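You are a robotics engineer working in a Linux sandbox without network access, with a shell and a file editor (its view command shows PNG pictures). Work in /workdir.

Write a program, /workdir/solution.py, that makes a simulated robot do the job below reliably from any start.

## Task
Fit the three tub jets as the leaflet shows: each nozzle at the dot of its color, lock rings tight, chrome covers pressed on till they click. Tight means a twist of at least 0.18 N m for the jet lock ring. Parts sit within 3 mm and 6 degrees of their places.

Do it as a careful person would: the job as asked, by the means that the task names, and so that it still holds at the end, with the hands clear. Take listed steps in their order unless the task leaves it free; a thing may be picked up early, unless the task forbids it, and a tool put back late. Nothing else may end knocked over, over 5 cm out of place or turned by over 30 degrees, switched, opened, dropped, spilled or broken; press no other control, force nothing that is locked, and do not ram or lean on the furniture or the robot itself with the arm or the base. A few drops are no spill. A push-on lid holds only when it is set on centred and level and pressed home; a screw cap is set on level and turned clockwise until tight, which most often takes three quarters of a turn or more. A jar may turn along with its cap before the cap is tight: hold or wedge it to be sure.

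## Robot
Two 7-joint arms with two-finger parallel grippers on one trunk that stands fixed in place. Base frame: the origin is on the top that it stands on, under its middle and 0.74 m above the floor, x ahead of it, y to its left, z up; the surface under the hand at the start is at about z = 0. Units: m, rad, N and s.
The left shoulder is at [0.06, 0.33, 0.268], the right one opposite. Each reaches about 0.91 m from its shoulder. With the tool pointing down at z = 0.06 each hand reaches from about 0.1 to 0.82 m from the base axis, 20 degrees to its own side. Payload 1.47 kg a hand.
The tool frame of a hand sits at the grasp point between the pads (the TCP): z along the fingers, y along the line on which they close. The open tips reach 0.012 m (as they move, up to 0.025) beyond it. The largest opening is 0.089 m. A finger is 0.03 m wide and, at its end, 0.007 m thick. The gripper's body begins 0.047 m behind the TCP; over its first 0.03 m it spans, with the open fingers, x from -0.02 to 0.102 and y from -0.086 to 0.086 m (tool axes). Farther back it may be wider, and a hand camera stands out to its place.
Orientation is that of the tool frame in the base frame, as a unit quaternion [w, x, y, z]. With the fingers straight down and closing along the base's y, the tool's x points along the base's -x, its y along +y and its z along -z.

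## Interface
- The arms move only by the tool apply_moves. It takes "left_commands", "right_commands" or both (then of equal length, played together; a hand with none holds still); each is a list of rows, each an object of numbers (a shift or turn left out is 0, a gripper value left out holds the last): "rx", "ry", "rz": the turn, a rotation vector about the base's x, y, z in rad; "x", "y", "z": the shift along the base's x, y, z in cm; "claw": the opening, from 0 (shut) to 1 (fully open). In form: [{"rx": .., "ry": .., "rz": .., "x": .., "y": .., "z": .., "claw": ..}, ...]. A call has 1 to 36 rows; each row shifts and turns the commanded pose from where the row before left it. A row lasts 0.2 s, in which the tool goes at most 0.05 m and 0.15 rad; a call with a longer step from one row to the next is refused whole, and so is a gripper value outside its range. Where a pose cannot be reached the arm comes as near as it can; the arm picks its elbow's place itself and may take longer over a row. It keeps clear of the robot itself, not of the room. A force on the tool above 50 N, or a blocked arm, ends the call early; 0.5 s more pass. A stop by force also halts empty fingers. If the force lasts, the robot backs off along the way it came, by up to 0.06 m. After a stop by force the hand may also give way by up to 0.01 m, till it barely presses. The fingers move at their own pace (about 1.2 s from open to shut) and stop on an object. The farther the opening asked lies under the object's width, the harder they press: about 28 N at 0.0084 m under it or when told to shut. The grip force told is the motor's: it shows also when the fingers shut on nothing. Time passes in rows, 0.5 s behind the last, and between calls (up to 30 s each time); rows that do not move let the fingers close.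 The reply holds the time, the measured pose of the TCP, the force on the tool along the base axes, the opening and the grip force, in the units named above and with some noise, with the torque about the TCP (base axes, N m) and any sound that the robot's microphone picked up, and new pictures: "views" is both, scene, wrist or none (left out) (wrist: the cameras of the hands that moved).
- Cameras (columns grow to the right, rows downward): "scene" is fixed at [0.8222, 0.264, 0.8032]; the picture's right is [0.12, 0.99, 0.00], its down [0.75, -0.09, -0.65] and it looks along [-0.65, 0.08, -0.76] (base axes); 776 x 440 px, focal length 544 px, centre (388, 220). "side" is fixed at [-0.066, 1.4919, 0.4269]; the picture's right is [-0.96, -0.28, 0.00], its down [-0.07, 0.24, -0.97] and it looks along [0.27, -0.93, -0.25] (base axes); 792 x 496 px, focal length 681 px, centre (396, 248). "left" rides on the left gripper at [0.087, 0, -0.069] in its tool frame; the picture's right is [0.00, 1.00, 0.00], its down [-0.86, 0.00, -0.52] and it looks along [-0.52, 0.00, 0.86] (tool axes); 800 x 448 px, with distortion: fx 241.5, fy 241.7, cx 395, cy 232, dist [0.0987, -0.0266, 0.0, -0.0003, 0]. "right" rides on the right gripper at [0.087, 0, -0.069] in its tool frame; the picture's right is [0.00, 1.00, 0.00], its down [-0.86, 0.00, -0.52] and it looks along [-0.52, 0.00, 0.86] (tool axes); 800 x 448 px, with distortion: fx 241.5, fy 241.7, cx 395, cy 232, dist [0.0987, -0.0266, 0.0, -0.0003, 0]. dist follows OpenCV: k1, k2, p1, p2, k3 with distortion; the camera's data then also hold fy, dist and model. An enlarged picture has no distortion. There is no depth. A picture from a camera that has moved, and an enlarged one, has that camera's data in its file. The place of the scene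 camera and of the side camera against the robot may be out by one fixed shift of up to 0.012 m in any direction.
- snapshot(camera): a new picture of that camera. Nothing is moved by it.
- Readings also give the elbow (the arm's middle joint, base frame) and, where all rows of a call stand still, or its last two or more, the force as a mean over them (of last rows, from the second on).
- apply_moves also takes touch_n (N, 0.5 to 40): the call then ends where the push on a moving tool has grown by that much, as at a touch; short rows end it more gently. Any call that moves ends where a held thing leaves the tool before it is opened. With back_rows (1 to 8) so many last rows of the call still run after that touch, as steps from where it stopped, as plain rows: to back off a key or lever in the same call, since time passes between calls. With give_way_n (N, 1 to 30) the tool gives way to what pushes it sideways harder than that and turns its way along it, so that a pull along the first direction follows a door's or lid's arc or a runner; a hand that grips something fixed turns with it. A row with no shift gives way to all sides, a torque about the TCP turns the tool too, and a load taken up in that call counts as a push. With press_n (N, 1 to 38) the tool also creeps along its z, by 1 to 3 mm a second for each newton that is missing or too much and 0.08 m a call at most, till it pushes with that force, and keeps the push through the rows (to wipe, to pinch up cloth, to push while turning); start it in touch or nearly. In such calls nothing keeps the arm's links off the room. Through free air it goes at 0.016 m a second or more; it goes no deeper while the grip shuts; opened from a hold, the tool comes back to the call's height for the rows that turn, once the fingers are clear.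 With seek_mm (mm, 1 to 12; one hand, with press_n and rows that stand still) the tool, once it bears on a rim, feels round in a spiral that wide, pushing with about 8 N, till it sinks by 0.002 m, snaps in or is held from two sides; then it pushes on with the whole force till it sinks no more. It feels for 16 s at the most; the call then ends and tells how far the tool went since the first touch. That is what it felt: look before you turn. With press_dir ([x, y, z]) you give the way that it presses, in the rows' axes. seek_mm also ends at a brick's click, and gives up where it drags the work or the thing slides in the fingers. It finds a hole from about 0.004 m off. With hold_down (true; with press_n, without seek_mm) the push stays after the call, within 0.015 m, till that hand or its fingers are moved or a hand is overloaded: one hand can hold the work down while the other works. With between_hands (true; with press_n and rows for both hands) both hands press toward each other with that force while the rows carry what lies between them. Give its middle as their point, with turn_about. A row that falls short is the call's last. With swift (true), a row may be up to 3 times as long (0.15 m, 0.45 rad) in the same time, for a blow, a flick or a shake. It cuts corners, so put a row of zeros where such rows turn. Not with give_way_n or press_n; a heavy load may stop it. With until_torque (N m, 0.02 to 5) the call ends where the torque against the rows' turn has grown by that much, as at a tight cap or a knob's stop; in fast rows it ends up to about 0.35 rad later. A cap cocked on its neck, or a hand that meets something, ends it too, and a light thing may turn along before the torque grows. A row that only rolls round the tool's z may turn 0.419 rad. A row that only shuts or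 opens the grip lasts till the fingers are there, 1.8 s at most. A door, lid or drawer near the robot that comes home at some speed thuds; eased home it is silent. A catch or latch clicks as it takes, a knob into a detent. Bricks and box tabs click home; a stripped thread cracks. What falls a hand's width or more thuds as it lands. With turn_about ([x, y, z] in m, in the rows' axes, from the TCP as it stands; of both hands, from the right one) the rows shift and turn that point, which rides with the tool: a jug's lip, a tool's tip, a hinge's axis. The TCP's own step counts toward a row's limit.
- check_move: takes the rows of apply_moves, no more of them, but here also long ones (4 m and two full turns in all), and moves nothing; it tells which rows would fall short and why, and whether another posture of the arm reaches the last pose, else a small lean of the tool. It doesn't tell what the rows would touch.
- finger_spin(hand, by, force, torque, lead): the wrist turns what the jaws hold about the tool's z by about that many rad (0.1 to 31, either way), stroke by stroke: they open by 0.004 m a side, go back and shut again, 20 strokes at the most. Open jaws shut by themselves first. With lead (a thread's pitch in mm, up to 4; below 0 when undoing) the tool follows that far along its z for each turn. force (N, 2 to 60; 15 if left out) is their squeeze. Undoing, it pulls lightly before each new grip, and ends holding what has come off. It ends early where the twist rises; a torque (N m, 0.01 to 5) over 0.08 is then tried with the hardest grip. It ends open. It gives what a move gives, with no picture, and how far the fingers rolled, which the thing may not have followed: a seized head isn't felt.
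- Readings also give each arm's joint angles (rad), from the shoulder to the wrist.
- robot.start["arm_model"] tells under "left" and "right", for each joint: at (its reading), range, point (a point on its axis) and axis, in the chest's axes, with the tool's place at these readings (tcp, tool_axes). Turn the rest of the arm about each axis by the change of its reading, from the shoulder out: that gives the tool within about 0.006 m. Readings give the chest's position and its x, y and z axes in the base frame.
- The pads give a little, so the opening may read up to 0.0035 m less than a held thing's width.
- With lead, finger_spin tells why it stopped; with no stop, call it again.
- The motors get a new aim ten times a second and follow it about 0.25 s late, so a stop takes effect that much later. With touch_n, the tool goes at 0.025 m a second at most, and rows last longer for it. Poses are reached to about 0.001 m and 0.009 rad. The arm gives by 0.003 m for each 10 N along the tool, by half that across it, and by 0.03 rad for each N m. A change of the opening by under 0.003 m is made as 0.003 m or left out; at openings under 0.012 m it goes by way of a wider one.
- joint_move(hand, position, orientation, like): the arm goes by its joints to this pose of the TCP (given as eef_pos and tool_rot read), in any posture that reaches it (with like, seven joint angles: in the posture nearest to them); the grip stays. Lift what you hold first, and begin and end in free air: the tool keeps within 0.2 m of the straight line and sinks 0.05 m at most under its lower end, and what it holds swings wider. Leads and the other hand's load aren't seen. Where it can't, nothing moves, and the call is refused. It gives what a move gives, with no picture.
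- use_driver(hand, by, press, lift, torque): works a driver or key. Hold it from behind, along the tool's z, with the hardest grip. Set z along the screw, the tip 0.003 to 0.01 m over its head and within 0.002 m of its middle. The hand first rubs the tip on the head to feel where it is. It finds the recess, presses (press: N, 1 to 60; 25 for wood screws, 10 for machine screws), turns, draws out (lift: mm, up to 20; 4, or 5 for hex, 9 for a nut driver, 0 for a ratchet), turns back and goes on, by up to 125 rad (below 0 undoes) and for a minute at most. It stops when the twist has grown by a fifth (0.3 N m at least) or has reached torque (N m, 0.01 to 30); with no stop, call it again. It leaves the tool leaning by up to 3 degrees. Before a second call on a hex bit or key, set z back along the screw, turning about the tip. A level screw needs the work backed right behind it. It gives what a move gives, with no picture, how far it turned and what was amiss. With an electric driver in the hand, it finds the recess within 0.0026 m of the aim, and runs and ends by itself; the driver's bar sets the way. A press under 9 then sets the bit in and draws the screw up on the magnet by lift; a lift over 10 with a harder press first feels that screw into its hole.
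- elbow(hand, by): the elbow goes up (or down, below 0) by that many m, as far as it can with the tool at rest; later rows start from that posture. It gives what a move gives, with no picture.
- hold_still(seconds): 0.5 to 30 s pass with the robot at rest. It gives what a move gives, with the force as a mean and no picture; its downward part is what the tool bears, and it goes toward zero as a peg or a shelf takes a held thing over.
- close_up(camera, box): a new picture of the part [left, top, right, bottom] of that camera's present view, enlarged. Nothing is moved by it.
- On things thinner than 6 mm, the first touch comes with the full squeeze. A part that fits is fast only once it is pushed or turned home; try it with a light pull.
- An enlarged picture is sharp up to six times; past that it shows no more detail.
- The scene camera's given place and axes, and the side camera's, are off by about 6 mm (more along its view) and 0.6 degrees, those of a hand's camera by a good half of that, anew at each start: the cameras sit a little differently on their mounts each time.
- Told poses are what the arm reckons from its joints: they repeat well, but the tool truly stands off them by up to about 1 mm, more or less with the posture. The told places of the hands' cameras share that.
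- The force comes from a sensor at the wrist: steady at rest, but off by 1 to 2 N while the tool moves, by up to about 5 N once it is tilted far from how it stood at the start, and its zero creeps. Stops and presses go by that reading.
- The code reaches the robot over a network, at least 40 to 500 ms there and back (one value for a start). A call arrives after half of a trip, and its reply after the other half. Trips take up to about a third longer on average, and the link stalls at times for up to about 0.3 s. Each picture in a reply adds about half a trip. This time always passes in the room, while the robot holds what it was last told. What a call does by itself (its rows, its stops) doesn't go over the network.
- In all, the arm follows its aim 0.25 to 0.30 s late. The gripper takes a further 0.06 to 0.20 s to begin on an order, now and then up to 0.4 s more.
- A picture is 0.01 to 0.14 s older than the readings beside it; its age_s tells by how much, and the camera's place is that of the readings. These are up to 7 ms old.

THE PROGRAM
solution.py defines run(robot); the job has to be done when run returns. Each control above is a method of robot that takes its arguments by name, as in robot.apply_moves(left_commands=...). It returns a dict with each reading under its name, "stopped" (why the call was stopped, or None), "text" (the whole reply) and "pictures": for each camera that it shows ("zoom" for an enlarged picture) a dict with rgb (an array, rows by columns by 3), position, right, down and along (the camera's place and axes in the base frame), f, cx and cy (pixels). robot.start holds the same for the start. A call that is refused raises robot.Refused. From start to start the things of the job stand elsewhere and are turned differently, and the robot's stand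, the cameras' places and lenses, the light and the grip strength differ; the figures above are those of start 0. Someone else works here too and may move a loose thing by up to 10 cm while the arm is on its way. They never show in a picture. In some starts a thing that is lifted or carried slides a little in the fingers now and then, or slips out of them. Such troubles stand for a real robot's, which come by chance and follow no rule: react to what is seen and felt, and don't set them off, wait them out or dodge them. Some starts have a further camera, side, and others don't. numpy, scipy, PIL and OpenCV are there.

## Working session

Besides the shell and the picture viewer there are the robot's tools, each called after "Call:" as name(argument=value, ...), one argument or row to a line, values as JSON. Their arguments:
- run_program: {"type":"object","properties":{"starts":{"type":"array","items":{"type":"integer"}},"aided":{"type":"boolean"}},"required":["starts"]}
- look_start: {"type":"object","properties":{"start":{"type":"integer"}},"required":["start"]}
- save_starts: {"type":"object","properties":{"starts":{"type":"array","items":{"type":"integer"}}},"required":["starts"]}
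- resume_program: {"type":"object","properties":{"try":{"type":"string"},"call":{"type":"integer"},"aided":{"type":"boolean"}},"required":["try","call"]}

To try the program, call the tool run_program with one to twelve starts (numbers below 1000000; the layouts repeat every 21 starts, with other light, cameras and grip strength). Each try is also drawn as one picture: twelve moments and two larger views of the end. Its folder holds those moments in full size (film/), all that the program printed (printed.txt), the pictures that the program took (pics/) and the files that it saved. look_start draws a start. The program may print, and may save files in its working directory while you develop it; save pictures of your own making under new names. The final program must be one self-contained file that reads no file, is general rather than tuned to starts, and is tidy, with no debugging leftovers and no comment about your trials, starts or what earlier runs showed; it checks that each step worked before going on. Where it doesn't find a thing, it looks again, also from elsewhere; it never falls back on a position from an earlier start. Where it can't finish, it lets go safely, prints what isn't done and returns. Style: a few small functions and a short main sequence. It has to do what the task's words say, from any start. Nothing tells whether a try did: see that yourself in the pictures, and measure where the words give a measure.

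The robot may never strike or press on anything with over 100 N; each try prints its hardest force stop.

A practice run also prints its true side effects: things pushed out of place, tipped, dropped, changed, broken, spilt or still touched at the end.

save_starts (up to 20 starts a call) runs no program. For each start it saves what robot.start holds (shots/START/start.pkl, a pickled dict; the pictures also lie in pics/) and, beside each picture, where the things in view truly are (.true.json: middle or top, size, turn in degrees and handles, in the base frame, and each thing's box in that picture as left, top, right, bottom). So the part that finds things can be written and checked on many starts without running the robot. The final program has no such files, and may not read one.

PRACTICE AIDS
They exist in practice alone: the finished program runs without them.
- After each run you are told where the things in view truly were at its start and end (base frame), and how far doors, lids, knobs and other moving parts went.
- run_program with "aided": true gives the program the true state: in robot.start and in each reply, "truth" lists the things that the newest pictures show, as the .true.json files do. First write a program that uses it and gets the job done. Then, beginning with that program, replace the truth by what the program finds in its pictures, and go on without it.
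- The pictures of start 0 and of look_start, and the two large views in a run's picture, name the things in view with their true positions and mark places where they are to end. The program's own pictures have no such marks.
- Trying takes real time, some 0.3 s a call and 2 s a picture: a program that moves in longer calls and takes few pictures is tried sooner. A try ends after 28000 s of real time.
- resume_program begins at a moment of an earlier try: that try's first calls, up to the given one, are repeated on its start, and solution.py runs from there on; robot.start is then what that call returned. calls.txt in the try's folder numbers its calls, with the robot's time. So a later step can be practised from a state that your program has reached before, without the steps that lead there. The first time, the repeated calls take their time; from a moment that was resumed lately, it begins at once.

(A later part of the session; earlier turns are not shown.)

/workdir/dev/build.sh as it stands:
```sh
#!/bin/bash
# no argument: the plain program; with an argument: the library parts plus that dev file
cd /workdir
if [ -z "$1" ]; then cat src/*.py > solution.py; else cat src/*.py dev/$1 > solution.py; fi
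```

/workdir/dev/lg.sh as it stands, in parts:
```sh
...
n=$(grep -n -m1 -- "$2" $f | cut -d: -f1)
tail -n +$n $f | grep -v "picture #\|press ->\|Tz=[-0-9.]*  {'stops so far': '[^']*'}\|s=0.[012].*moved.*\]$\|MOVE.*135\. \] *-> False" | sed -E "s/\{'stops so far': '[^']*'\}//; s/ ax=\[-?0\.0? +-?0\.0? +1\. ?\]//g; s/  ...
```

```bash
cd /workdir && grep -n -E "^ *14(0[5-9]|1[0-9]|2[0-9]) " runs/037_start6/log.txt | grep -v "picture\|best_grip" | sed -E 's/^[0-9]+://; s/ +/ /g; s/Tz=[-0-9.]*//' | cut -c1-190 | head -24
```

```text
1405 [2321.7] apply p=[388.1 330.2 32.6] w=0.0461 ff=27.1 F=[-1.8, 0.6, 0.5]  
1407 [2325.3] take -> <lock ring [388.1 330.2 21.9] ax=[ 0. 0. -1.] s=0.55>
1407 [2325.3] turn_over <lock ring [388.1 330.2 21.9] ax=[ 0. 0. -1.] s=0.55>
1410 [2325.3] put_down <lock ring [195.4 655.9 22.3] ax=[ 0. -0. -1.] s=0.00> 2.6771 0
1414 [2340.1] apply 3 p=[195.5 656.2 45.5] w=0.0461 ff=27.4 F=[-1.6, 0.3, 0.2]  row 8: touch 
1415 [2341.3] put_down -> None
1417 [2345.2] MOVE [201.6 652.8 35.3] 2.6771 1.0000 -> False
1418 [2346.8] apply p=[205.1 654.7 38.6] w=0.0463 ff=25.5 F=[2.6, 4.0, 16.6]  
1418 [2346.8] put_down <lock ring [188.9 659.2 30.9] ax=[ 0.89 -0.45 0. ] s=0.00> 2.6771 -0.6000
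1423 [2359.9] apply 3 p=[190.9 658. 48.1] w=0.0463 ff=25.5 F=[-2.3, 0.6, 0.6]  row 10: touch 
1424 [2361.0] put_down -> None
1425 [2364.2] MOVE [201.6 652.8 35.3] 2.6771 1.0000 -> False
1426 [2365.6] apply p=[210.3 655.1 46.1] w=0.0509 ff=26.0 F=[7.1, 0.8, 24.2]  
1426 [2365.6] put_down <lock ring [195.4 655.9 7.7] ax=[0. 0. 1.] s=0.00> 2.6771 -0.6000
1427 [2368.9] MOVE [205. 653.4 190. ] -> False
```

```bash
cd /workdir && dev/build.sh log.py && python3 -c "import solution" && awk 'length>120{print FILENAME": "FNR": "length}' src/*.py; echo ok
```

```text
ok
```

Call:
run_program(
  starts=[65,67,68,69,70,71,72,73,74,77,82,87],
)

```text
start 65: the program ran to its end; ended at 1006 s after 441 calls; force stops 0; side effects: none; picture: runs/041_start65/film.png
truly, at the start (base frame, m): blue jet nozzle middle [0.241, 0.691, 0.035], turned -65.0 degrees; jet gasket middle [0.213, 0.135, 0.017], turned -90.0 degrees; yellow jet nozzle middle [0.218, 0.575, 0.035], turned -90.0 degrees; jet gasket middle [0.258, 0.05, 0.017], turned -90.0 degrees; grey jet nozzle middle [0.27, 0.591, 0.035], turned 108.0 degrees; jet gasket middle [0.303, 0.135, 0.017], turned -90.0 degrees; jet lock ring middle [0.403, 0.6, 0.015], turned -90.0 degrees; chrome jet cover middle [0.403, 0.28, 0.021], turned -90.0 degrees; jet lock ring middle [0.434, 0.511, 0.015], turned -145.0 degrees; chrome jet cover middle [0.403, 0.19, 0.021], turned -90.0 degrees; jet lock ring middle [0.366, 0.411, 0.015], turned -130.0 degrees; chrome jet cover middle [0.375, 0.095, 0.021], turned 83.0 degrees; teal pajama top middle [0.31, -0.228, 0.022], its own corners (two of the hem, then the upper outer ends) [[0.333, -0.279, 0.003], [0.304, -0.224, 0.002], [0.372, -0.196, 0.001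], [0.195, -0.272, 0.002]], the middle of its top edge [0.275, -0.183, 0.002], 22% lying open
truly, at the end (base frame, m): blue jet nozzle middle [0.252, 0.45, 0.067], turned -48.0 degrees; jet gasket middle [0.253, 0.25, 0.059], turned -67.0 degrees; yellow jet nozzle middle [0.252, 0.35, 0.067], turned -100.0 degrees; jet gasket middle [0.253, 0.45, 0.06], turned -1.0 degrees; grey jet nozzle middle [0.253, 0.249, 0.067], turned 81.0 degrees; jet gasket middle [0.253, 0.35, 0.059], turned -38.0 degrees; jet lock ring middle [0.252, 0.45, 0.069], turned -56.0 degrees; chrome jet cover middle [0.253, 0.25, 0.071], turned -57.0 degrees; jet lock ring middle [0.253, 0.35, 0.069], turned -141.0 degrees; chrome jet cover middle [0.253, 0.35, 0.071], turned -18.0 degrees; jet lock ring middle [0.253, 0.25, 0.069], turned -117.0 degrees; chrome jet cover middle [0.253, 0.45, 0.071], turned -158.0 degrees; jet panel middle [0.253, 0.35, 0.039], turned -90.0 degrees; tub jets board middle [0.328, 0.35, 0.007], turned -90.0 degrees; teal pajama top middle [0.31, -0.228, 0.022], its own corners (two of the hem, then the upper outer ends) [[0.333, -0.279, 0.003], [0.304, -0.224, 0.002], [0.372, -0.196, 0.001], [0.195, -0.272, 0.002]], the middle of its top edge [0.275, -0.183, 0.002], 22% lying open; tub jets leaflet middle [0.6, 0.35, 0.133], turned -90.0 degrees

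start 67: the program ran to its end; ended at 993 s after 469 calls; force stops 0; side effects: none; picture: runs/041_start67/film.png
truly, at the start (base frame, m): blue jet nozzle middle [0.317, 0.634, 0.035], turned -142.0 degrees; jet gasket middle [0.213, 0.135, 0.017], turned -90.0 degrees; yellow jet nozzle middle [0.226, 0.596, 0.035], turned -45.0 degrees; jet gasket middle [0.258, 0.05, 0.017], turned -90.0 degrees; grey jet nozzle middle [0.307, 0.58, 0.035], turned 31.0 degrees; jet gasket middle [0.303, 0.135, 0.017], turned -90.0 degrees; jet lock ring middle [0.403, 0.6, 0.015], turned -90.0 degrees; chrome jet cover middle [0.375, 0.293, 0.021], turned 8.0 degrees; jet lock ring middle [0.412, 0.516, 0.015], turned -90.0 degrees; chrome jet cover middle [0.431, 0.133, 0.021], turned -157.0 degrees; jet lock ring middle [0.403, 0.43, 0.015], turned -90.0 degrees; chrome jet cover middle [0.41, 0.042, 0.021], turned -21.0 degrees; jet panel middle [0.253, 0.35, 0.039], turned -90.0 degrees; tub jets leaflet middle [0.6, 0.35, 0.133], turned -90.0 degrees; tub jets board middle [0.328, 0.35, 0.007], turned -90.0 degrees; teal pajama top middle [0.31, -0.228, 0.022], its own corners (two of the hem, then the upper outer ends) [[0.333, -0.279, 0.003], [0.304, -0.224, 0.002], [0.372, -0.196, 0.001], [0.195, -0.272, 0.002]], the middle of its top edge [0.275, -0.183, 0.002], 22% lying open
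truly, at the end (base frame, m): blue jet nozzle middle [0.253, 0.45, 0.067], turned -114.0 degrees; jet gasket middle [0.254, 0.25, 0.059], turned -56.0 degrees; yellow jet nozzle middle [0.253, 0.35, 0.067], turned -54.0 degrees; jet gasket middle [0.253, 0.45, 0.059], turned -5.0 degrees; grey jet nozzle middle [0.253, 0.25, 0.067], turned 5.0 degrees; jet gasket middle [0.254, 0.35, 0.059], turned -28.0 degrees; jet lock ring middle [0.253, 0.45, 0.069], turned -62.0 degrees; chrome jet cover middle [0.253, 0.25, 0.071], turned 44.0 degrees; jet lock ring middle [0.253, 0.35, 0.069], turned -77.0 degrees; chrome jet cover middle [0.253, 0.35, 0.071], turned -76.0 degrees; jet lock ring middle [0.253, 0.25, 0.069], turned -90.0 degrees; chrome jet cover middle [0.253, 0.45, 0.071], turned 100.0 degrees; jet panel middle [0.253, 0.35, 0.039], turned -90.0 degrees; tub jets board middle [0.328, 0.35, 0.007], turned -90.0 degrees; teal pajama top middle [0.31, -0.228, 0.022], its own corners (two of the hem, then the upper outer ends) [[0.333, -0.279, 0.003], [0.304, -0.224, 0.002], [0.372, -0.196, 0.001], [0.195, -0.272, 0.002]], the middle of its top edge [0.275, -0.183, 0.002], 22% lying open; tub jets leaflet middle [0.6, 0.35, 0.133], turned -90.0 degrees

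start 68: the program ran to its end; ended at 945 s after 439 calls; force stops 0; side effects: none; picture: runs/041_start68/film.png
truly, at the start (base frame, m): blue jet nozzle middle [0.236, 0.649, 0.035], turned -67.0 degrees; jet gasket middle [0.213, 0.135, 0.017], turned -90.0 degrees; yellow jet nozzle middle [0.164, 0.572, 0.035], turned -150.0 degrees; jet gasket middle [0.258, 0.05, 0.017], turned -90.0 degrees; grey jet nozzle middle [0.259, 0.581, 0.035], turned -176.0 degrees; jet gasket middle [0.303, 0.135, 0.017], turned -90.0 degrees; jet lock ring middle [0.403, 0.6, 0.015], turned -90.0 degrees; chrome jet cover middle [0.435, 0.303, 0.021], turned 44.0 degrees; jet lock ring middle [0.434, 0.529, 0.015], turned -137.0 degrees; chrome jet cover middle [0.371, 0.196, 0.021], turned -175.0 degrees; jet lock ring middle [0.418, 0.398, 0.015], turned -91.0 degrees; chrome jet cover middle [0.417, 0.079, 0.021], turned -155.0 degrees; jet panel middle [0.253, 0.35, 0.039], turned -90.0 degrees; tub jets board middle [0.328, 0.35, 0.007], turned -90.0 degrees; tub jets leaflet middle [0.601, 0.352, 0.133], turned -90.0 degrees; teal pajama top middle [0.31, -0.228, 0.022], its own corners (two of the hem, then the upper outer ends) [[0.333, -0.279, 0.003], [0.304, -0.224, 0.002], [0.372, -0.196, 0.001], [0.195, -0.272, 0.002]], the middle of its top edge [0.275, -0.183, 0.002], 22% lying open
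truly, at the end (base frame, m): blue jet nozzle middle [0.253, 0.449, 0.067], turned -57.0 degrees; jet gasket middle [0.252, 0.249, 0.059], turned -67.0 degrees; yellow jet nozzle middle [0.252, 0.349, 0.067], turned -173.0 degrees; jet gasket middle [0.253, 0.45, 0.059], turned -1.0 degrees; grey jet nozzle middle [0.25, 0.249, 0.067], turned 158.0 degrees; jet gasket middle [0.252, 0.349, 0.059], turned -39.0 degrees; jet lock ring middle [0.253, 0.449, 0.069], turned -61.0 degrees; chrome jet cover middle [0.252, 0.349, 0.071], turned 145.0 degrees; jet lock ring middle [0.252, 0.349, 0.069], turned -166.0 degrees; chrome jet cover middle [0.251, 0.249, 0.071], turned -127.0 degrees; jet lock ring middle [0.251, 0.249, 0.069], turned -86.0 degrees; chrome jet cover middle [0.253, 0.449, 0.071], turned -37.0 degrees; jet panel middle [0.252, 0.349, 0.039], turned -91.0 degrees; tub jets board middle [0.328, 0.35, 0.007], turned -90.0 degrees; teal pajama top middle [0.31, -0.228, 0.022], its own corners (two of the hem, then the upper outer ends) [[0.333, -0.279, 0.003], [0.304, -0.224, 0.002], [0.372, -0.196, 0.001], [0.195, -0.272, 0.002]], the middle of its top edge [0.275, -0.183, 0.002], 22% lying open; tub jets leaflet middle [0.601, 0.352, 0.133], turned -90.0 degrees

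start 69: the program ran to its end; ended at 1055 s after 496 calls; force stops 0; side effects: none; picture: runs/041_start69/film.png
truly, at the start (base frame, m): blue jet nozzle middle [0.195, 0.656, 0.035], turned 29.0 degrees; jet gasket middle [0.213, 0.135, 0.017], turned -90.0 degrees; yellow jet nozzle middle [0.108, 0.438, 0.028], turned 43.0 degrees; jet gasket middle [0.258, 0.05, 0.017], turned -90.0 degrees; grey jet nozzle middle [0.196, 0.564, 0.035], turned -50.0 degrees; jet gasket middle [0.303, 0.135, 0.017], turned -90.0 degrees; jet lock ring middle [0.403, 0.6, 0.015], turned -90.0 degrees; chrome jet cover middle [0.403, 0.28, 0.021], turned -90.0 degrees; jet lock ring middle [0.368, 0.53, 0.015], turned 172.0 degrees; chrome jet cover middle [0.403, 0.19, 0.021], turned -90.0 degrees; jet lock ring middle [0.361, 0.404, 0.015], turned 3.0 degrees; chrome jet cover middle [0.378, 0.075, 0.021], turned -137.0 degrees; jet panel middle [0.253, 0.35, 0.039], turned -90.0 degrees; tub jets leaflet middle [0.6, 0.35, 0.133], turned -90.0 degrees; tub jets board middle [0.328, 0.35, 0.007], turned -90.0 degrees; teal pajama top middle [0.31, -0.228, 0.022], its own corners (two of the hem, then the upper outer ends) [[0.333, -0.279, 0.003], [0.304, -0.224, 0.002], [0.372, -0.196, 0.001], [0.195, -0.272, 0.002]], the middle of its top edge [0.275, -0.183, 0.002], 22% lying open
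truly, at the end (base frame, m): blue jet nozzle middle [0.252, 0.45, 0.067], turned 37.0 degrees; jet gasket middle [0.252, 0.25, 0.059], turned -67.0 degrees; yellow jet nozzle middle [0.251, 0.35, 0.067], turned 29.0 degrees; jet gasket middle [0.253, 0.45, 0.059], turned -2.0 degrees; grey jet nozzle middle [0.251, 0.25, 0.067], turned -88.0 degrees; jet gasket middle [0.252, 0.35, 0.059], turned -39.0 degrees; jet lock ring middle [0.252, 0.45, 0.069], turned -61.0 degrees; chrome jet cover middle [0.251, 0.25, 0.071], turned -58.0 degrees; jet lock ring middle [0.252, 0.35, 0.069], turned -175.0 degrees; chrome jet cover middle [0.252, 0.35, 0.071], turned -18.0 degrees; jet lock ring middle [0.251, 0.25, 0.069], turned 7.0 degrees; chrome jet cover middle [0.252, 0.45, 0.071], turned -29.0 degrees; jet panel middle [0.252, 0.35, 0.039], turned -90.0 degrees; tub jets board middle [0.328, 0.35, 0.007], turned -90.0 degrees; teal pajama top middle [0.31, -0.228, 0.022], its own corners (two of the hem, then the upper outer ends) [[0.333, -0.279, 0.003], [0.304, -0.224, 0.002], [0.372, -0.196, 0.001], [0.195, -0.272, 0.002]], the middle of its top edge [0.275, -0.183, 0.002], 22% lying open; tub jets leaflet middle [0.6, 0.35, 0.133], turned -90.0 degrees

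start 70: the program ran to its end; ended at 1082 s after 523 calls; force stops 0; side effects: none; picture: runs/041_start70/film.png
truly, at the start (base frame, m): blue jet nozzle middle [0.265, 0.509, 0.035], turned -124.0 degrees; jet gasket middle [0.213, 0.035, 0.017], turned -90.0 degrees; yellow jet nozzle middle [0.162, 0.489, 0.035], turned -63.0 degrees; jet gasket middle [0.258, -0.05, 0.017], turned -90.0 degrees; grey jet nozzle middle [0.211, 0.467, 0.035], turned -109.0 degrees; jet gasket middle [0.303, 0.035, 0.017], turned -90.0 degrees; jet lock ring middle [0.377, 0.488, 0.015], turned -156.0 degrees; chrome jet cover middle [0.376, 0.196, 0.021], turned -10.0 degrees; jet lock ring middle [0.437, 0.411, 0.015], turned -94.0 degrees; chrome jet cover middle [0.383, 0.093, 0.021], turned -73.0 degrees; jet lock ring middle [0.384, 0.319, 0.015], turned -47.0 degrees; chrome jet cover middle [0.444, -0.059, 0.021], turned 70.0 degrees; tub jets leaflet middle [0.6, 0.25, 0.133], turned -90.0 degrees; jet panel middle [0.253, 0.25, 0.039], turned -90.0 degrees; tub jets board middle [0.328, 0.25, 0.007], turned -90.0 degrees
truly, at the end (base frame, m): blue jet nozzle middle [0.252, 0.352, 0.067], turned -110.0 degrees; jet gasket middle [0.252, 0.353, 0.059], turned -38.0 degrees; yellow jet nozzle middle [0.251, 0.252, 0.067], turned -47.0 degrees; jet gasket middle [0.251, 0.152, 0.059], turned -76.0 degrees; grey jet nozzle middle [0.251, 0.152, 0.067], turned -154.0 degrees; jet gasket middle [0.252, 0.253, 0.059], turned -65.0 degrees; jet lock ring middle [0.251, 0.153, 0.069], turned 167.0 degrees; chrome jet cover middle [0.252, 0.353, 0.071], turned 62.0 degrees; jet lock ring middle [0.251, 0.253, 0.069], turned -110.0 degrees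; chrome jet cover middle [0.251, 0.253, 0.071], turned -7.0 degrees; jet lock ring middle [0.252, 0.353, 0.069], turned 2.0 degrees; chrome jet cover middle [0.251, 0.153, 0.071], turned 123.0 degrees; jet panel middle [0.251, 0.253, 0.039], turned -90.0 degrees; tub jets board middle [0.328, 0.25, 0.007], turned -90.0 degrees; teal pajama top middle [0.31, -0.328, 0.022], its own corners (two of the hem, then the upper outer ends) [[0.333, -0.379, 0.003], [0.304, -0.324, 0.002], [0.372, -0.296, 0.001], [0.195, -0.372, 0.002]], the middle of its top edge [0.275, -0.283, 0.002], 22% lying open; tub jets leaflet middle [0.6, 0.25, 0.133], turned -90.0 degrees

start 71: the program ran to its end; ended at 1036 s after 439 calls; force stops 0; side effects: none; picture: runs/041_start71/film.png
truly, at the start (base frame, m): blue jet nozzle middle [0.307, 0.684, 0.035], turned 100.0 degrees; jet gasket middle [0.213, 0.135, 0.017], turned -90.0 degrees; yellow jet nozzle middle [0.163, 0.539, 0.035], turned 91.0 degrees; jet gasket middle [0.258, 0.05, 0.017], turned -90.0 degrees; grey jet nozzle middle [0.222, 0.581, 0.035], turned 129.0 degrees; jet gasket middle [0.303, 0.135, 0.017], turned -90.0 degrees; jet lock ring middle [0.437, 0.602, 0.015], turned 68.0 degrees; chrome jet cover middle [0.403, 0.28, 0.021], turned -90.0 degrees; jet lock ring middle [0.376, 0.523, 0.015], turned 127.0 degrees; chrome jet cover middle [0.425, 0.196, 0.021], turned -104.0 degrees; jet lock ring middle [0.403, 0.43, 0.015], turned -90.0 degrees; chrome jet cover middle [0.422, 0.045, 0.021], turned 31.0 degrees; tub jets leaflet middle [0.6, 0.35, 0.133], turned -90.0 degrees; teal pajama top middle [0.31, -0.228, 0.022], its own corners (two of the hem, then the upper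 outer ends) [[0.333, -0.279, 0.003], [0.304, -0.224, 0.002], [0.372, -0.196, 0.001], [0.195, -0.272, 0.002]], the middle of its top edge [0.275, -0.183, 0.002], 22% lying open; folded pajama top middle [0.577, -0.264, 0.031], turned 1.0 degrees; folded pajama top middle [0.576, -0.256, 0.01], turned -1.0 degrees
truly, at the end (base frame, m): blue jet nozzle middle [0.252, 0.45, 0.067], turned 120.0 degrees; jet gasket middle [0.253, 0.25, 0.06], turned -56.0 degrees; yellow jet nozzle middle [0.252, 0.35, 0.067], turned 78.0 degrees; jet gasket middle [0.253, 0.451, 0.059], turned -1.0 degrees; grey jet nozzle middle [0.252, 0.25, 0.067], turned 91.0 degrees; jet gasket middle [0.253, 0.35, 0.059], turned -28.0 degrees; jet lock ring middle [0.252, 0.45, 0.069], turned 97.0 degrees; chrome jet cover middle [0.252, 0.25, 0.071], turned -47.0 degrees; jet lock ring middle [0.252, 0.35, 0.069], turned 141.0 degrees; chrome jet cover middle [0.253, 0.35, 0.071], turned -11.0 degrees; jet lock ring middle [0.252, 0.25, 0.07], turned -84.0 degrees; chrome jet cover middle [0.252, 0.45, 0.071], turned 149.0 degrees; jet panel middle [0.252, 0.35, 0.039], turned -90.0 degrees; tub jets board middle [0.328, 0.35, 0.007], turned -90.0 degrees; teal pajama top middle [0.31, -0.228, 0.022], its own corners (two of the hem, then the upper outer ends) [[0.333, -0.279, 0.003], [0.304, -0.224, 0.002], [0.372, -0.196, 0.001], [0.195, -0.272, 0.002]], the middle of its top edge [0.275, -0.183, 0.002], 22% lying open; tub jets leaflet middle [0.6, 0.35, 0.133], turned -90.0 degrees

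start 72: the program ran to its end; ended at 1053 s after 445 calls; force stops 0; side effects: none; picture: runs/041_start72/film.png
truly, at the start (base frame, m): blue jet nozzle middle [0.181, 0.778, 0.028], turned -10.0 degrees; jet gasket middle [0.213, 0.135, 0.017], turned -90.0 degrees; yellow jet nozzle middle [0.235, 0.56, 0.035], turned 1.0 degrees; jet gasket middle [0.258, 0.05, 0.017], turned -90.0 degrees; grey jet nozzle middle [0.33, 0.559, 0.035], turned 42.0 degrees; jet gasket middle [0.303, 0.135, 0.017], turned -90.0 degrees; jet lock ring middle [0.403, 0.6, 0.015], turned -90.0 degrees; chrome jet cover middle [0.403, 0.28, 0.021], turned -90.0 degrees; jet lock ring middle [0.397, 0.525, 0.015], turned 56.0 degrees; chrome jet cover middle [0.405, 0.211, 0.021], turned 0.0 degrees; jet lock ring middle [0.419, 0.447, 0.015], turned 5.0 degrees; chrome jet cover middle [0.374, 0.11, 0.021], turned 5.0 degrees; jet panel middle [0.253, 0.35, 0.039], turned -90.0 degrees; tub jets leaflet middle [0.6, 0.35, 0.133], turned -90.0 degrees; tub jets board middle [0.328, 0.35, 0.007], turned -90.0 degrees; teal pajama top middle [0.31, -0.228, 0.022], its own corners (two of the hem, then the upper outer ends) [[0.333, -0.279, 0.003], [0.304, -0.224, 0.002], [0.372, -0.196, 0.001], [0.195, -0.272, 0.002]], the middle of its top edge [0.275, -0.183, 0.002], 22% lying open
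truly, at the end (base frame, m): blue jet nozzle middle [0.253, 0.45, 0.067], turned -3.0 degrees; jet gasket middle [0.254, 0.25, 0.059], turned -67.0 degrees; yellow jet nozzle middle [0.253, 0.35, 0.067], turned 6.0 degrees; jet gasket middle [0.253, 0.451, 0.059], turned -1.0 degrees; grey jet nozzle middle [0.253, 0.25, 0.067], turned 24.0 degrees; jet gasket middle [0.253, 0.35, 0.059], turned -38.0 degrees; jet lock ring middle [0.252, 0.45, 0.069], turned -57.0 degrees; chrome jet cover middle [0.253, 0.25, 0.071], turned -7.0 degrees; jet lock ring middle [0.253, 0.35, 0.069], turned 66.0 degrees; chrome jet cover middle [0.253, 0.35, 0.071], turned 72.0 degrees; jet lock ring middle [0.253, 0.25, 0.069], turned 5.0 degrees; chrome jet cover middle [0.253, 0.45, 0.071], turned 114.0 degrees; jet panel middle [0.253, 0.35, 0.039], turned -90.0 degrees; tub jets board middle [0.328, 0.35, 0.007], turned -90.0 degrees; teal pajama top middle [0.31, -0.228, 0.022], its own corners (two of the hem, then the upper outer ends) [[0.333, -0.279, 0.003], [0.304, -0.224, 0.002], [0.372, -0.196, 0.001], [0.195, -0.272, 0.002]], the middle of its top edge [0.275, -0.183, 0.002], 22% lying open; tub jets leaflet middle [0.6, 0.35, 0.133], turned -90.0 degrees

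start 73: the program ran to its end; ended at 1028 s after 487 calls; force stops 0; side effects: none; picture: runs/041_start73/film.png
truly, at the start (base frame, m): blue jet nozzle middle [0.164, 0.739, 0.028], turned -111.0 degrees; jet gasket middle [0.213, 0.135, 0.017], turned -90.0 degrees; yellow jet nozzle middle [0.107, 0.557, 0.028], turned -152.0 degrees; jet gasket middle [0.258, 0.05, 0.017], turned -90.0 degrees; grey jet nozzle middle [0.287, 0.582, 0.035], turned -81.0 degrees; jet gasket middle [0.303, 0.135, 0.017], turned -90.0 degrees; jet lock ring middle [0.365, 0.585, 0.015], turned 28.0 degrees; chrome jet cover middle [0.396, 0.29, 0.021], turned -96.0 degrees; jet lock ring middle [0.403, 0.515, 0.015], turned -90.0 degrees; chrome jet cover middle [0.442, 0.181, 0.021], turned -150.0 degrees; jet lock ring middle [0.403, 0.43, 0.015], turned -90.0 degrees; chrome jet cover middle [0.403, 0.1, 0.021], turned -90.0 degrees; jet panel middle [0.253, 0.35, 0.039], turned -90.0 degrees; tub jets board middle [0.328, 0.35, 0.007], turned -90.0 degrees; tub jets leaflet middle [0.6, 0.35, 0.133], turned -90.0 degrees; teal pajama top middle [0.31, -0.228, 0.022], its own corners (two of the hem, then the upper outer ends) [[0.333, -0.279, 0.003], [0.304, -0.224, 0.002], [0.372, -0.196, 0.001], [0.195, -0.272, 0.002]], the middle of its top edge [0.275, -0.183, 0.002], 22% lying open
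truly, at the end (base frame, m): blue jet nozzle middle [0.253, 0.451, 0.067], turned -106.0 degrees; jet gasket middle [0.254, 0.25, 0.059], turned -56.0 degrees; yellow jet nozzle middle [0.253, 0.351, 0.067], turned -180.0 degrees; jet gasket middle [0.254, 0.451, 0.059], turned 0.0 degrees; grey jet nozzle middle [0.253, 0.25, 0.067], turned -109.0 degrees; jet gasket middle [0.254, 0.351, 0.059], turned -27.0 degrees; jet lock ring middle [0.253, 0.45, 0.069], turned 63.0 degrees; chrome jet cover middle [0.253, 0.25, 0.071], turned -64.0 degrees; jet lock ring middle [0.253, 0.35, 0.069], turned -76.0 degrees; chrome jet cover middle [0.253, 0.35, 0.071], turned -38.0 degrees; jet lock ring middle [0.253, 0.25, 0.069], turned -97.0 degrees; chrome jet cover middle [0.254, 0.451, 0.071], turned 18.0 degrees; jet panel middle [0.253, 0.35, 0.039], turned -90.0 degrees; tub jets board middle [0.328, 0.35, 0.007], turned -90.0 degrees; teal pajama top middle [0.31, -0.228, 0.022], its own corners (two of the hem, then the upper outer ends) [[0.333, -0.279, 0.003], [0.304, -0.224, 0.002], [0.372, -0.196, 0.001], [0.195, -0.272, 0.002]], the middle of its top edge [0.275, -0.183, 0.002], 22% lying open; tub jets leaflet middle [0.6, 0.35, 0.133], turned -90.0 degrees

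start 74: the program ran to its end; ended at 1108 s after 518 calls; force stops 0; side effects: none; picture: runs/041_start74/film.png
truly, at the start (base frame, m): blue jet nozzle middle [0.296, 0.672, 0.035], turned -23.0 degrees; jet gasket middle [0.213, 0.135, 0.017], turned -90.0 degrees; yellow jet nozzle middle [0.189, 0.574, 0.035], turned -44.0 degrees; jet gasket middle [0.258, 0.05, 0.017], turned -90.0 degrees; grey jet nozzle middle [0.267, 0.553, 0.035], turned -107.0 degrees; jet gasket middle [0.303, 0.135, 0.017], turned -90.0 degrees; jet lock ring middle [0.403, 0.6, 0.015], turned -90.0 degrees; chrome jet cover middle [0.428, 0.305, 0.021], turned -72.0 degrees; jet lock ring middle [0.386, 0.494, 0.015], turned 78.0 degrees; chrome jet cover middle [0.386, 0.219, 0.021], turned 160.0 degrees; jet lock ring middle [0.364, 0.4, 0.015], turned -175.0 degrees; chrome jet cover middle [0.428, 0.032, 0.021], turned 96.0 degrees; jet panel middle [0.253, 0.35, 0.039], turned -90.0 degrees; tub jets board middle [0.328, 0.35, 0.007], turned -90.0 degrees; tub jets leaflet middle [0.6, 0.35, 0.133], turned -90.0 degrees; teal pajama top middle [0.31, -0.228, 0.022], its own corners (two of the hem, then the upper outer ends) [[0.333, -0.279, 0.003], [0.304, -0.224, 0.002], [0.372, -0.196, 0.001], [0.195, -0.272, 0.002]], the middle of its top edge [0.275, -0.183, 0.002], 22% lying open
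truly, at the end (base frame, m): blue jet nozzle middle [0.252, 0.451, 0.067], turned -6.0 degrees; jet gasket middle [0.253, 0.251, 0.059], turned -67.0 degrees; yellow jet nozzle middle [0.252, 0.351, 0.067], turned -61.0 degrees; jet gasket middle [0.253, 0.451, 0.059], turned -1.0 degrees; grey jet nozzle middle [0.253, 0.251, 0.067], turned -143.0 degrees; jet gasket middle [0.253, 0.351, 0.059], turned -38.0 degrees; jet lock ring middle [0.252, 0.451, 0.069], turned -50.0 degrees; chrome jet cover middle [0.252, 0.351, 0.071], turned 19.0 degrees; jet lock ring middle [0.252, 0.351, 0.069], turned 96.0 degrees; chrome jet cover middle [0.253, 0.251, 0.071], turned -157.0 degrees; jet lock ring middle [0.253, 0.251, 0.069], turned -167.0 degrees; chrome jet cover middle [0.252, 0.451, 0.071], turned -147.0 degrees; jet panel middle [0.252, 0.351, 0.039], turned -90.0 degrees; tub jets board middle [0.328, 0.35, 0.007], turned -90.0 degrees; teal pajama top middle [0.31, -0.228, 0.022], its own corners (two of the hem, then the upper outer ends) [[0.333, -0.279, 0.003], [0.304, -0.224, 0.002], [0.372, -0.196, 0.001], [0.195, -0.272, 0.002]], the middle of its top edge [0.275, -0.183, 0.002], 22% lying open; tub jets leaflet middle [0.6, 0.35, 0.133], turned -90.0 degrees

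start 77: the program ran to its end; ended at 1216 s after 502 calls; force stops 0; side effects: none; picture: runs/041_start77/film.png
truly, at the start (base frame, m): blue jet nozzle middle [0.248, 0.692, 0.035], turned 112.0 degrees; jet gasket middle [0.213, 0.135, 0.017], turned -90.0 degrees; yellow jet nozzle middle [0.107, 0.585, 0.014], turned -93.0 degrees; jet gasket middle [0.258, 0.05, 0.017], turned -90.0 degrees; grey jet nozzle middle [0.266, 0.567, 0.035], turned -2.0 degrees; jet gasket middle [0.303, 0.135, 0.017], turned -90.0 degrees; jet lock ring middle [0.403, 0.6, 0.015], turned -90.0 degrees; chrome jet cover middle [0.403, 0.28, 0.021], turned -90.0 degrees; jet lock ring middle [0.418, 0.534, 0.015], turned -81.0 degrees; chrome jet cover middle [0.394, 0.197, 0.021], turned -4.0 degrees; jet lock ring middle [0.361, 0.439, 0.015], turned 137.0 degrees; chrome jet cover middle [0.386, 0.098, 0.021], turned 3.0 degrees; tub jets leaflet middle [0.6, 0.35, 0.133], turned -90.0 degrees; tub jets board middle [0.328, 0.35, 0.007], turned -90.0 degrees; jet panel middle [0.253, 0.35, 0.039], turned -90.0 degrees; teal pajama top middle [0.31, -0.228, 0.022], its own corners (two of the hem, then the upper outer ends) [[0.333, -0.279, 0.003], [0.304, -0.224, 0.002], [0.372, -0.196, 0.001], [0.195, -0.272, 0.002]], the middle of its top edge [0.275, -0.183, 0.002], 22% lying open
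truly, at the end (base frame, m): blue jet nozzle middle [0.253, 0.45, 0.067], turned 130.0 degrees; jet gasket middle [0.254, 0.25, 0.059], turned -66.0 degrees; yellow jet nozzle middle [0.254, 0.35, 0.067], turned -61.0 degrees; jet gasket middle [0.254, 0.35, 0.059], turned -26.0 degrees; grey jet nozzle middle [0.253, 0.25, 0.067], turned -28.0 degrees; jet gasket middle [0.254, 0.45, 0.059], turned -12.0 degrees; jet lock ring middle [0.253, 0.35, 0.069], turned -86.0 degrees; chrome jet cover middle [0.253, 0.45, 0.071], turned -3.0 degrees; jet lock ring middle [0.253, 0.45, 0.069], turned -82.0 degrees; chrome jet cover middle [0.254, 0.25, 0.071], turned 70.0 degrees; jet lock ring middle [0.253, 0.25, 0.069], turned 157.0 degrees; chrome jet cover middle [0.253, 0.35, 0.071], turned 94.0 degrees; jet panel middle [0.253, 0.35, 0.039], turned -90.0 degrees; tub jets board middle [0.328, 0.35, 0.007], turned -90.0 degrees; teal pajama top middle [0.31, -0.228, 0.022], its own corners (two of the hem, then the upper outer ends) [[0.333, -0.279, 0.003], [0.304, -0.224, 0.002], [0.372, -0.196, 0.001], [0.195, -0.272, 0.002]], the middle of its top edge [0.275, -0.183, 0.002], 22% lying open; tub jets leaflet middle [0.6, 0.35, 0.133], turned -90.0 degrees

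start 82: the program ran to its end; ended at 1178 s after 545 calls; force stops 0; side effects: none; picture: runs/041_start82/film.png
truly, at the start (base frame, m): blue jet nozzle middle [0.276, 0.752, 0.014], turned -5.0 degrees; jet gasket middle [0.213, 0.135, 0.017], turned -90.0 degrees; yellow jet nozzle middle [0.117, 0.508, 0.014], turned -92.0 degrees; jet gasket middle [0.258, 0.05, 0.017], turned -90.0 degrees; grey jet nozzle middle [0.308, 0.602, 0.035], turned -79.0 degrees; jet gasket middle [0.303, 0.135, 0.017], turned -90.0 degrees; jet lock ring middle [0.405, 0.573, 0.015], turned -78.0 degrees; chrome jet cover middle [0.443, 0.279, 0.021], turned -31.0 degrees; jet lock ring middle [0.397, 0.497, 0.015], turned 85.0 degrees; chrome jet cover middle [0.403, 0.19, 0.021], turned -90.0 degrees; jet lock ring middle [0.394, 0.414, 0.015], turned 0.0 degrees; chrome jet cover middle [0.414, 0.059, 0.021], turned -38.0 degrees; tub jets leaflet middle [0.6, 0.35, 0.133], turned -90.0 degrees; jet panel middle [0.253, 0.35, 0.039], turned -90.0 degrees; tub jets board middle [0.328, 0.35, 0.007], turned -90.0 degrees; teal pajama top middle [0.31, -0.228, 0.022], its own corners (two of the hem, then the upper outer ends) [[0.333, -0.279, 0.003], [0.304, -0.224, 0.002], [0.372, -0.196, 0.001], [0.195, -0.272, 0.002]], the middle of its top edge [0.275, -0.183, 0.002], 22% lying open
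truly, at the end (base frame, m): blue jet nozzle middle [0.252, 0.45, 0.067], turned 29.0 degrees; jet gasket middle [0.252, 0.25, 0.059], turned -56.0 degrees; yellow jet nozzle middle [0.252, 0.35, 0.067], turned -34.0 degrees; jet gasket middle [0.252, 0.451, 0.059], turned -1.0 degrees; grey jet nozzle middle [0.251, 0.25, 0.067], turned -107.0 degrees; jet gasket middle [0.252, 0.35, 0.059], turned -28.0 degrees; jet lock ring middle [0.252, 0.45, 0.069], turned -49.0 degrees; chrome jet cover middle [0.252, 0.35, 0.071], turned 84.0 degrees; jet lock ring middle [0.252, 0.35, 0.069], turned 100.0 degrees; chrome jet cover middle [0.252, 0.25, 0.071], turned -47.0 degrees; jet lock ring middle [0.252, 0.25, 0.069], turned 4.0 degrees; chrome jet cover middle [0.252, 0.45, 0.071], turned 79.0 degrees; jet panel middle [0.252, 0.35, 0.039], turned -90.0 degrees; tub jets board middle [0.328, 0.35, 0.007], turned -90.0 degrees; teal pajama top middle [0.31, -0.228, 0.022], its own corners (two of the hem, then the upper outer ends) [[0.333, -0.279, 0.003], [0.304, -0.224, 0.002], [0.372, -0.196, 0.001], [0.195, -0.272, 0.002]], the middle of its top edge [0.275, -0.183, 0.002], 22% lying open; tub jets leaflet middle [0.6, 0.35, 0.133], turned -90.0 degrees

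start 87: the program ran to its end; ended at 1195 s after 524 calls; force stops 0; side effects: none; picture: runs/041_start87/film.png
truly, at the start (base frame, m): blue jet nozzle middle [0.268, 0.575, 0.035], turned -179.0 degrees; jet gasket middle [0.213, 0.035, 0.017], turned -90.0 degrees; yellow jet nozzle middle [0.11, 0.499, 0.014], turned -85.0 degrees; jet gasket middle [0.258, -0.05, 0.017], turned -90.0 degrees; grey jet nozzle middle [0.265, 0.501, 0.035], turned 9.0 degrees; jet gasket middle [0.303, 0.035, 0.017], turned -90.0 degrees; jet lock ring middle [0.443, 0.498, 0.015], turned 42.0 degrees; chrome jet cover middle [0.424, 0.179, 0.021], turned -139.0 degrees; jet lock ring middle [0.403, 0.415, 0.015], turned -90.0 degrees; chrome jet cover middle [0.375, 0.09, 0.021], turned 170.0 degrees; jet lock ring middle [0.374, 0.33, 0.015], turned -111.0 degrees; chrome jet cover middle [0.436, -0.002, 0.021], turned -111.0 degrees; tub jets leaflet middle [0.6, 0.25, 0.133], turned -90.0 degrees; tub jets board middle [0.328, 0.25, 0.007], turned -90.0 degrees; jet panel middle [0.253, 0.25, 0.039], turned -90.0 degrees
truly, at the end (base frame, m): blue jet nozzle middle [0.253, 0.35, 0.067], turned -177.0 degrees; jet gasket middle [0.254, 0.149, 0.06], turned -86.0 degrees; yellow jet nozzle middle [0.253, 0.25, 0.067], turned -112.0 degrees; jet gasket middle [0.253, 0.25, 0.059], turned -54.0 degrees; grey jet nozzle middle [0.252, 0.15, 0.067], turned -25.0 degrees; jet gasket middle [0.253, 0.35, 0.059], turned -27.0 degrees; jet lock ring middle [0.252, 0.25, 0.069], turned 36.0 degrees; chrome jet cover middle [0.252, 0.35, 0.071], turned -67.0 degrees; jet lock ring middle [0.252, 0.35, 0.069], turned -57.0 degrees; chrome jet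 cover middle [0.253, 0.15, 0.071], turned -147.0 degrees; jet lock ring middle [0.253, 0.15, 0.07], turned -107.0 degrees; chrome jet cover middle [0.253, 0.25, 0.071], turned -49.0 degrees; jet panel middle [0.252, 0.25, 0.039], turned -90.0 degrees; tub jets board middle [0.328, 0.25, 0.007], turned -90.0 degrees; teal pajama top middle [0.31, -0.328, 0.022], its own corners (two of the hem, then the upper outer ends) [[0.333, -0.379, 0.003], [0.304, -0.324, 0.002], [0.372, -0.296, 0.001], [0.195, -0.372, 0.002]], the middle of its top edge [0.275, -0.283, 0.002], 22% lying open; tub jets leaflet middle [0.6, 0.25, 0.133], turned -90.0 degrees
```

```bash
cd /workdir && python3 dev/sum.py 041 | head -60; cat dev/build.sh; wc -l src/*.py
```

```text
041_start65 1005.7s | @0: scanx10 | grey nozzle@37: easex2 | blue nozzle@91: easex2 | yellow cover@382: snap, popx1
041_start67 993.0s | @0: scanx10 | yellow gasket@154: centrex1 | yellow cover@400: scanx6 | blue cover@439: popx1
041_start68 944.7s | @0: scanx10 | blue nozzle@88: easex2
041_start69 1054.7s | @0: scanx12 | blue nozzle@92: easex2 | grey gasket@121: centrex1 | blue gasket@224: centrex1 | blue cover@458: takex2
041_start70 1082.2s | yellow nozzle@43: easex2 | blue gasket@97: scanx5 centrex2 | yellow gasket@195: NOSETx1 centrex2
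041_start71 1035.4s | @0: scanx11 | yellow nozzle@65: easex2
041_start72 1053.0s | @0: scanx12 | blue nozzle@92: easex2 | yellow ring@276: takex2
041_start73 1028.0s | @0: scanx11 | grey gasket@116: centrex1 | yellow gasket@180: centrex1
041_start74 1107.6s | @0: scanx15 | grey nozzle@47: easex2 | yellow nozzle@74: easex2 | yellow gasket@168: centrex1 | blue gasket@232: centrex1 | blue ring@370: takex2 | blue cover@474: scanx8
041_start77 1215.8s | @0: scanx10 | yellow nozzle@88: stand_upx2 takex3 put_downx2 | grey gasket@151: centrex1 | yellow ring@368: takex2
041_start82 1177.8s | @0: scanx12 | yellow nozzle@66: scanx5 stand_upx3 takex4 put_downx2 | blue nozzle@141: scanx5 stand_upx3 takex4 put_downx3 thudx1
041_start87 1194.4s | @0: scanx8 | yellow nozzle@84: stand_upx2 takex3 put_downx2 | grey gasket@152: centrex1 | yellow gasket@256: centrex1 | yellow cover@488: scanx4
#!/bin/bash
# no argument: the plain program; with an argument: the library parts plus that dev file
cd /workdir
if [ -z "$1" ]; then cat src/*.py > solution.py; else cat src/*.py dev/$1 > solution.py; fi
   90 src/0_head.py
  186 src/1_vision.py
  140 src/2_hand.py
  199 src/3_room.py
  143 src/4_pick.py
  186 src/5_fit.py
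  944 total
```

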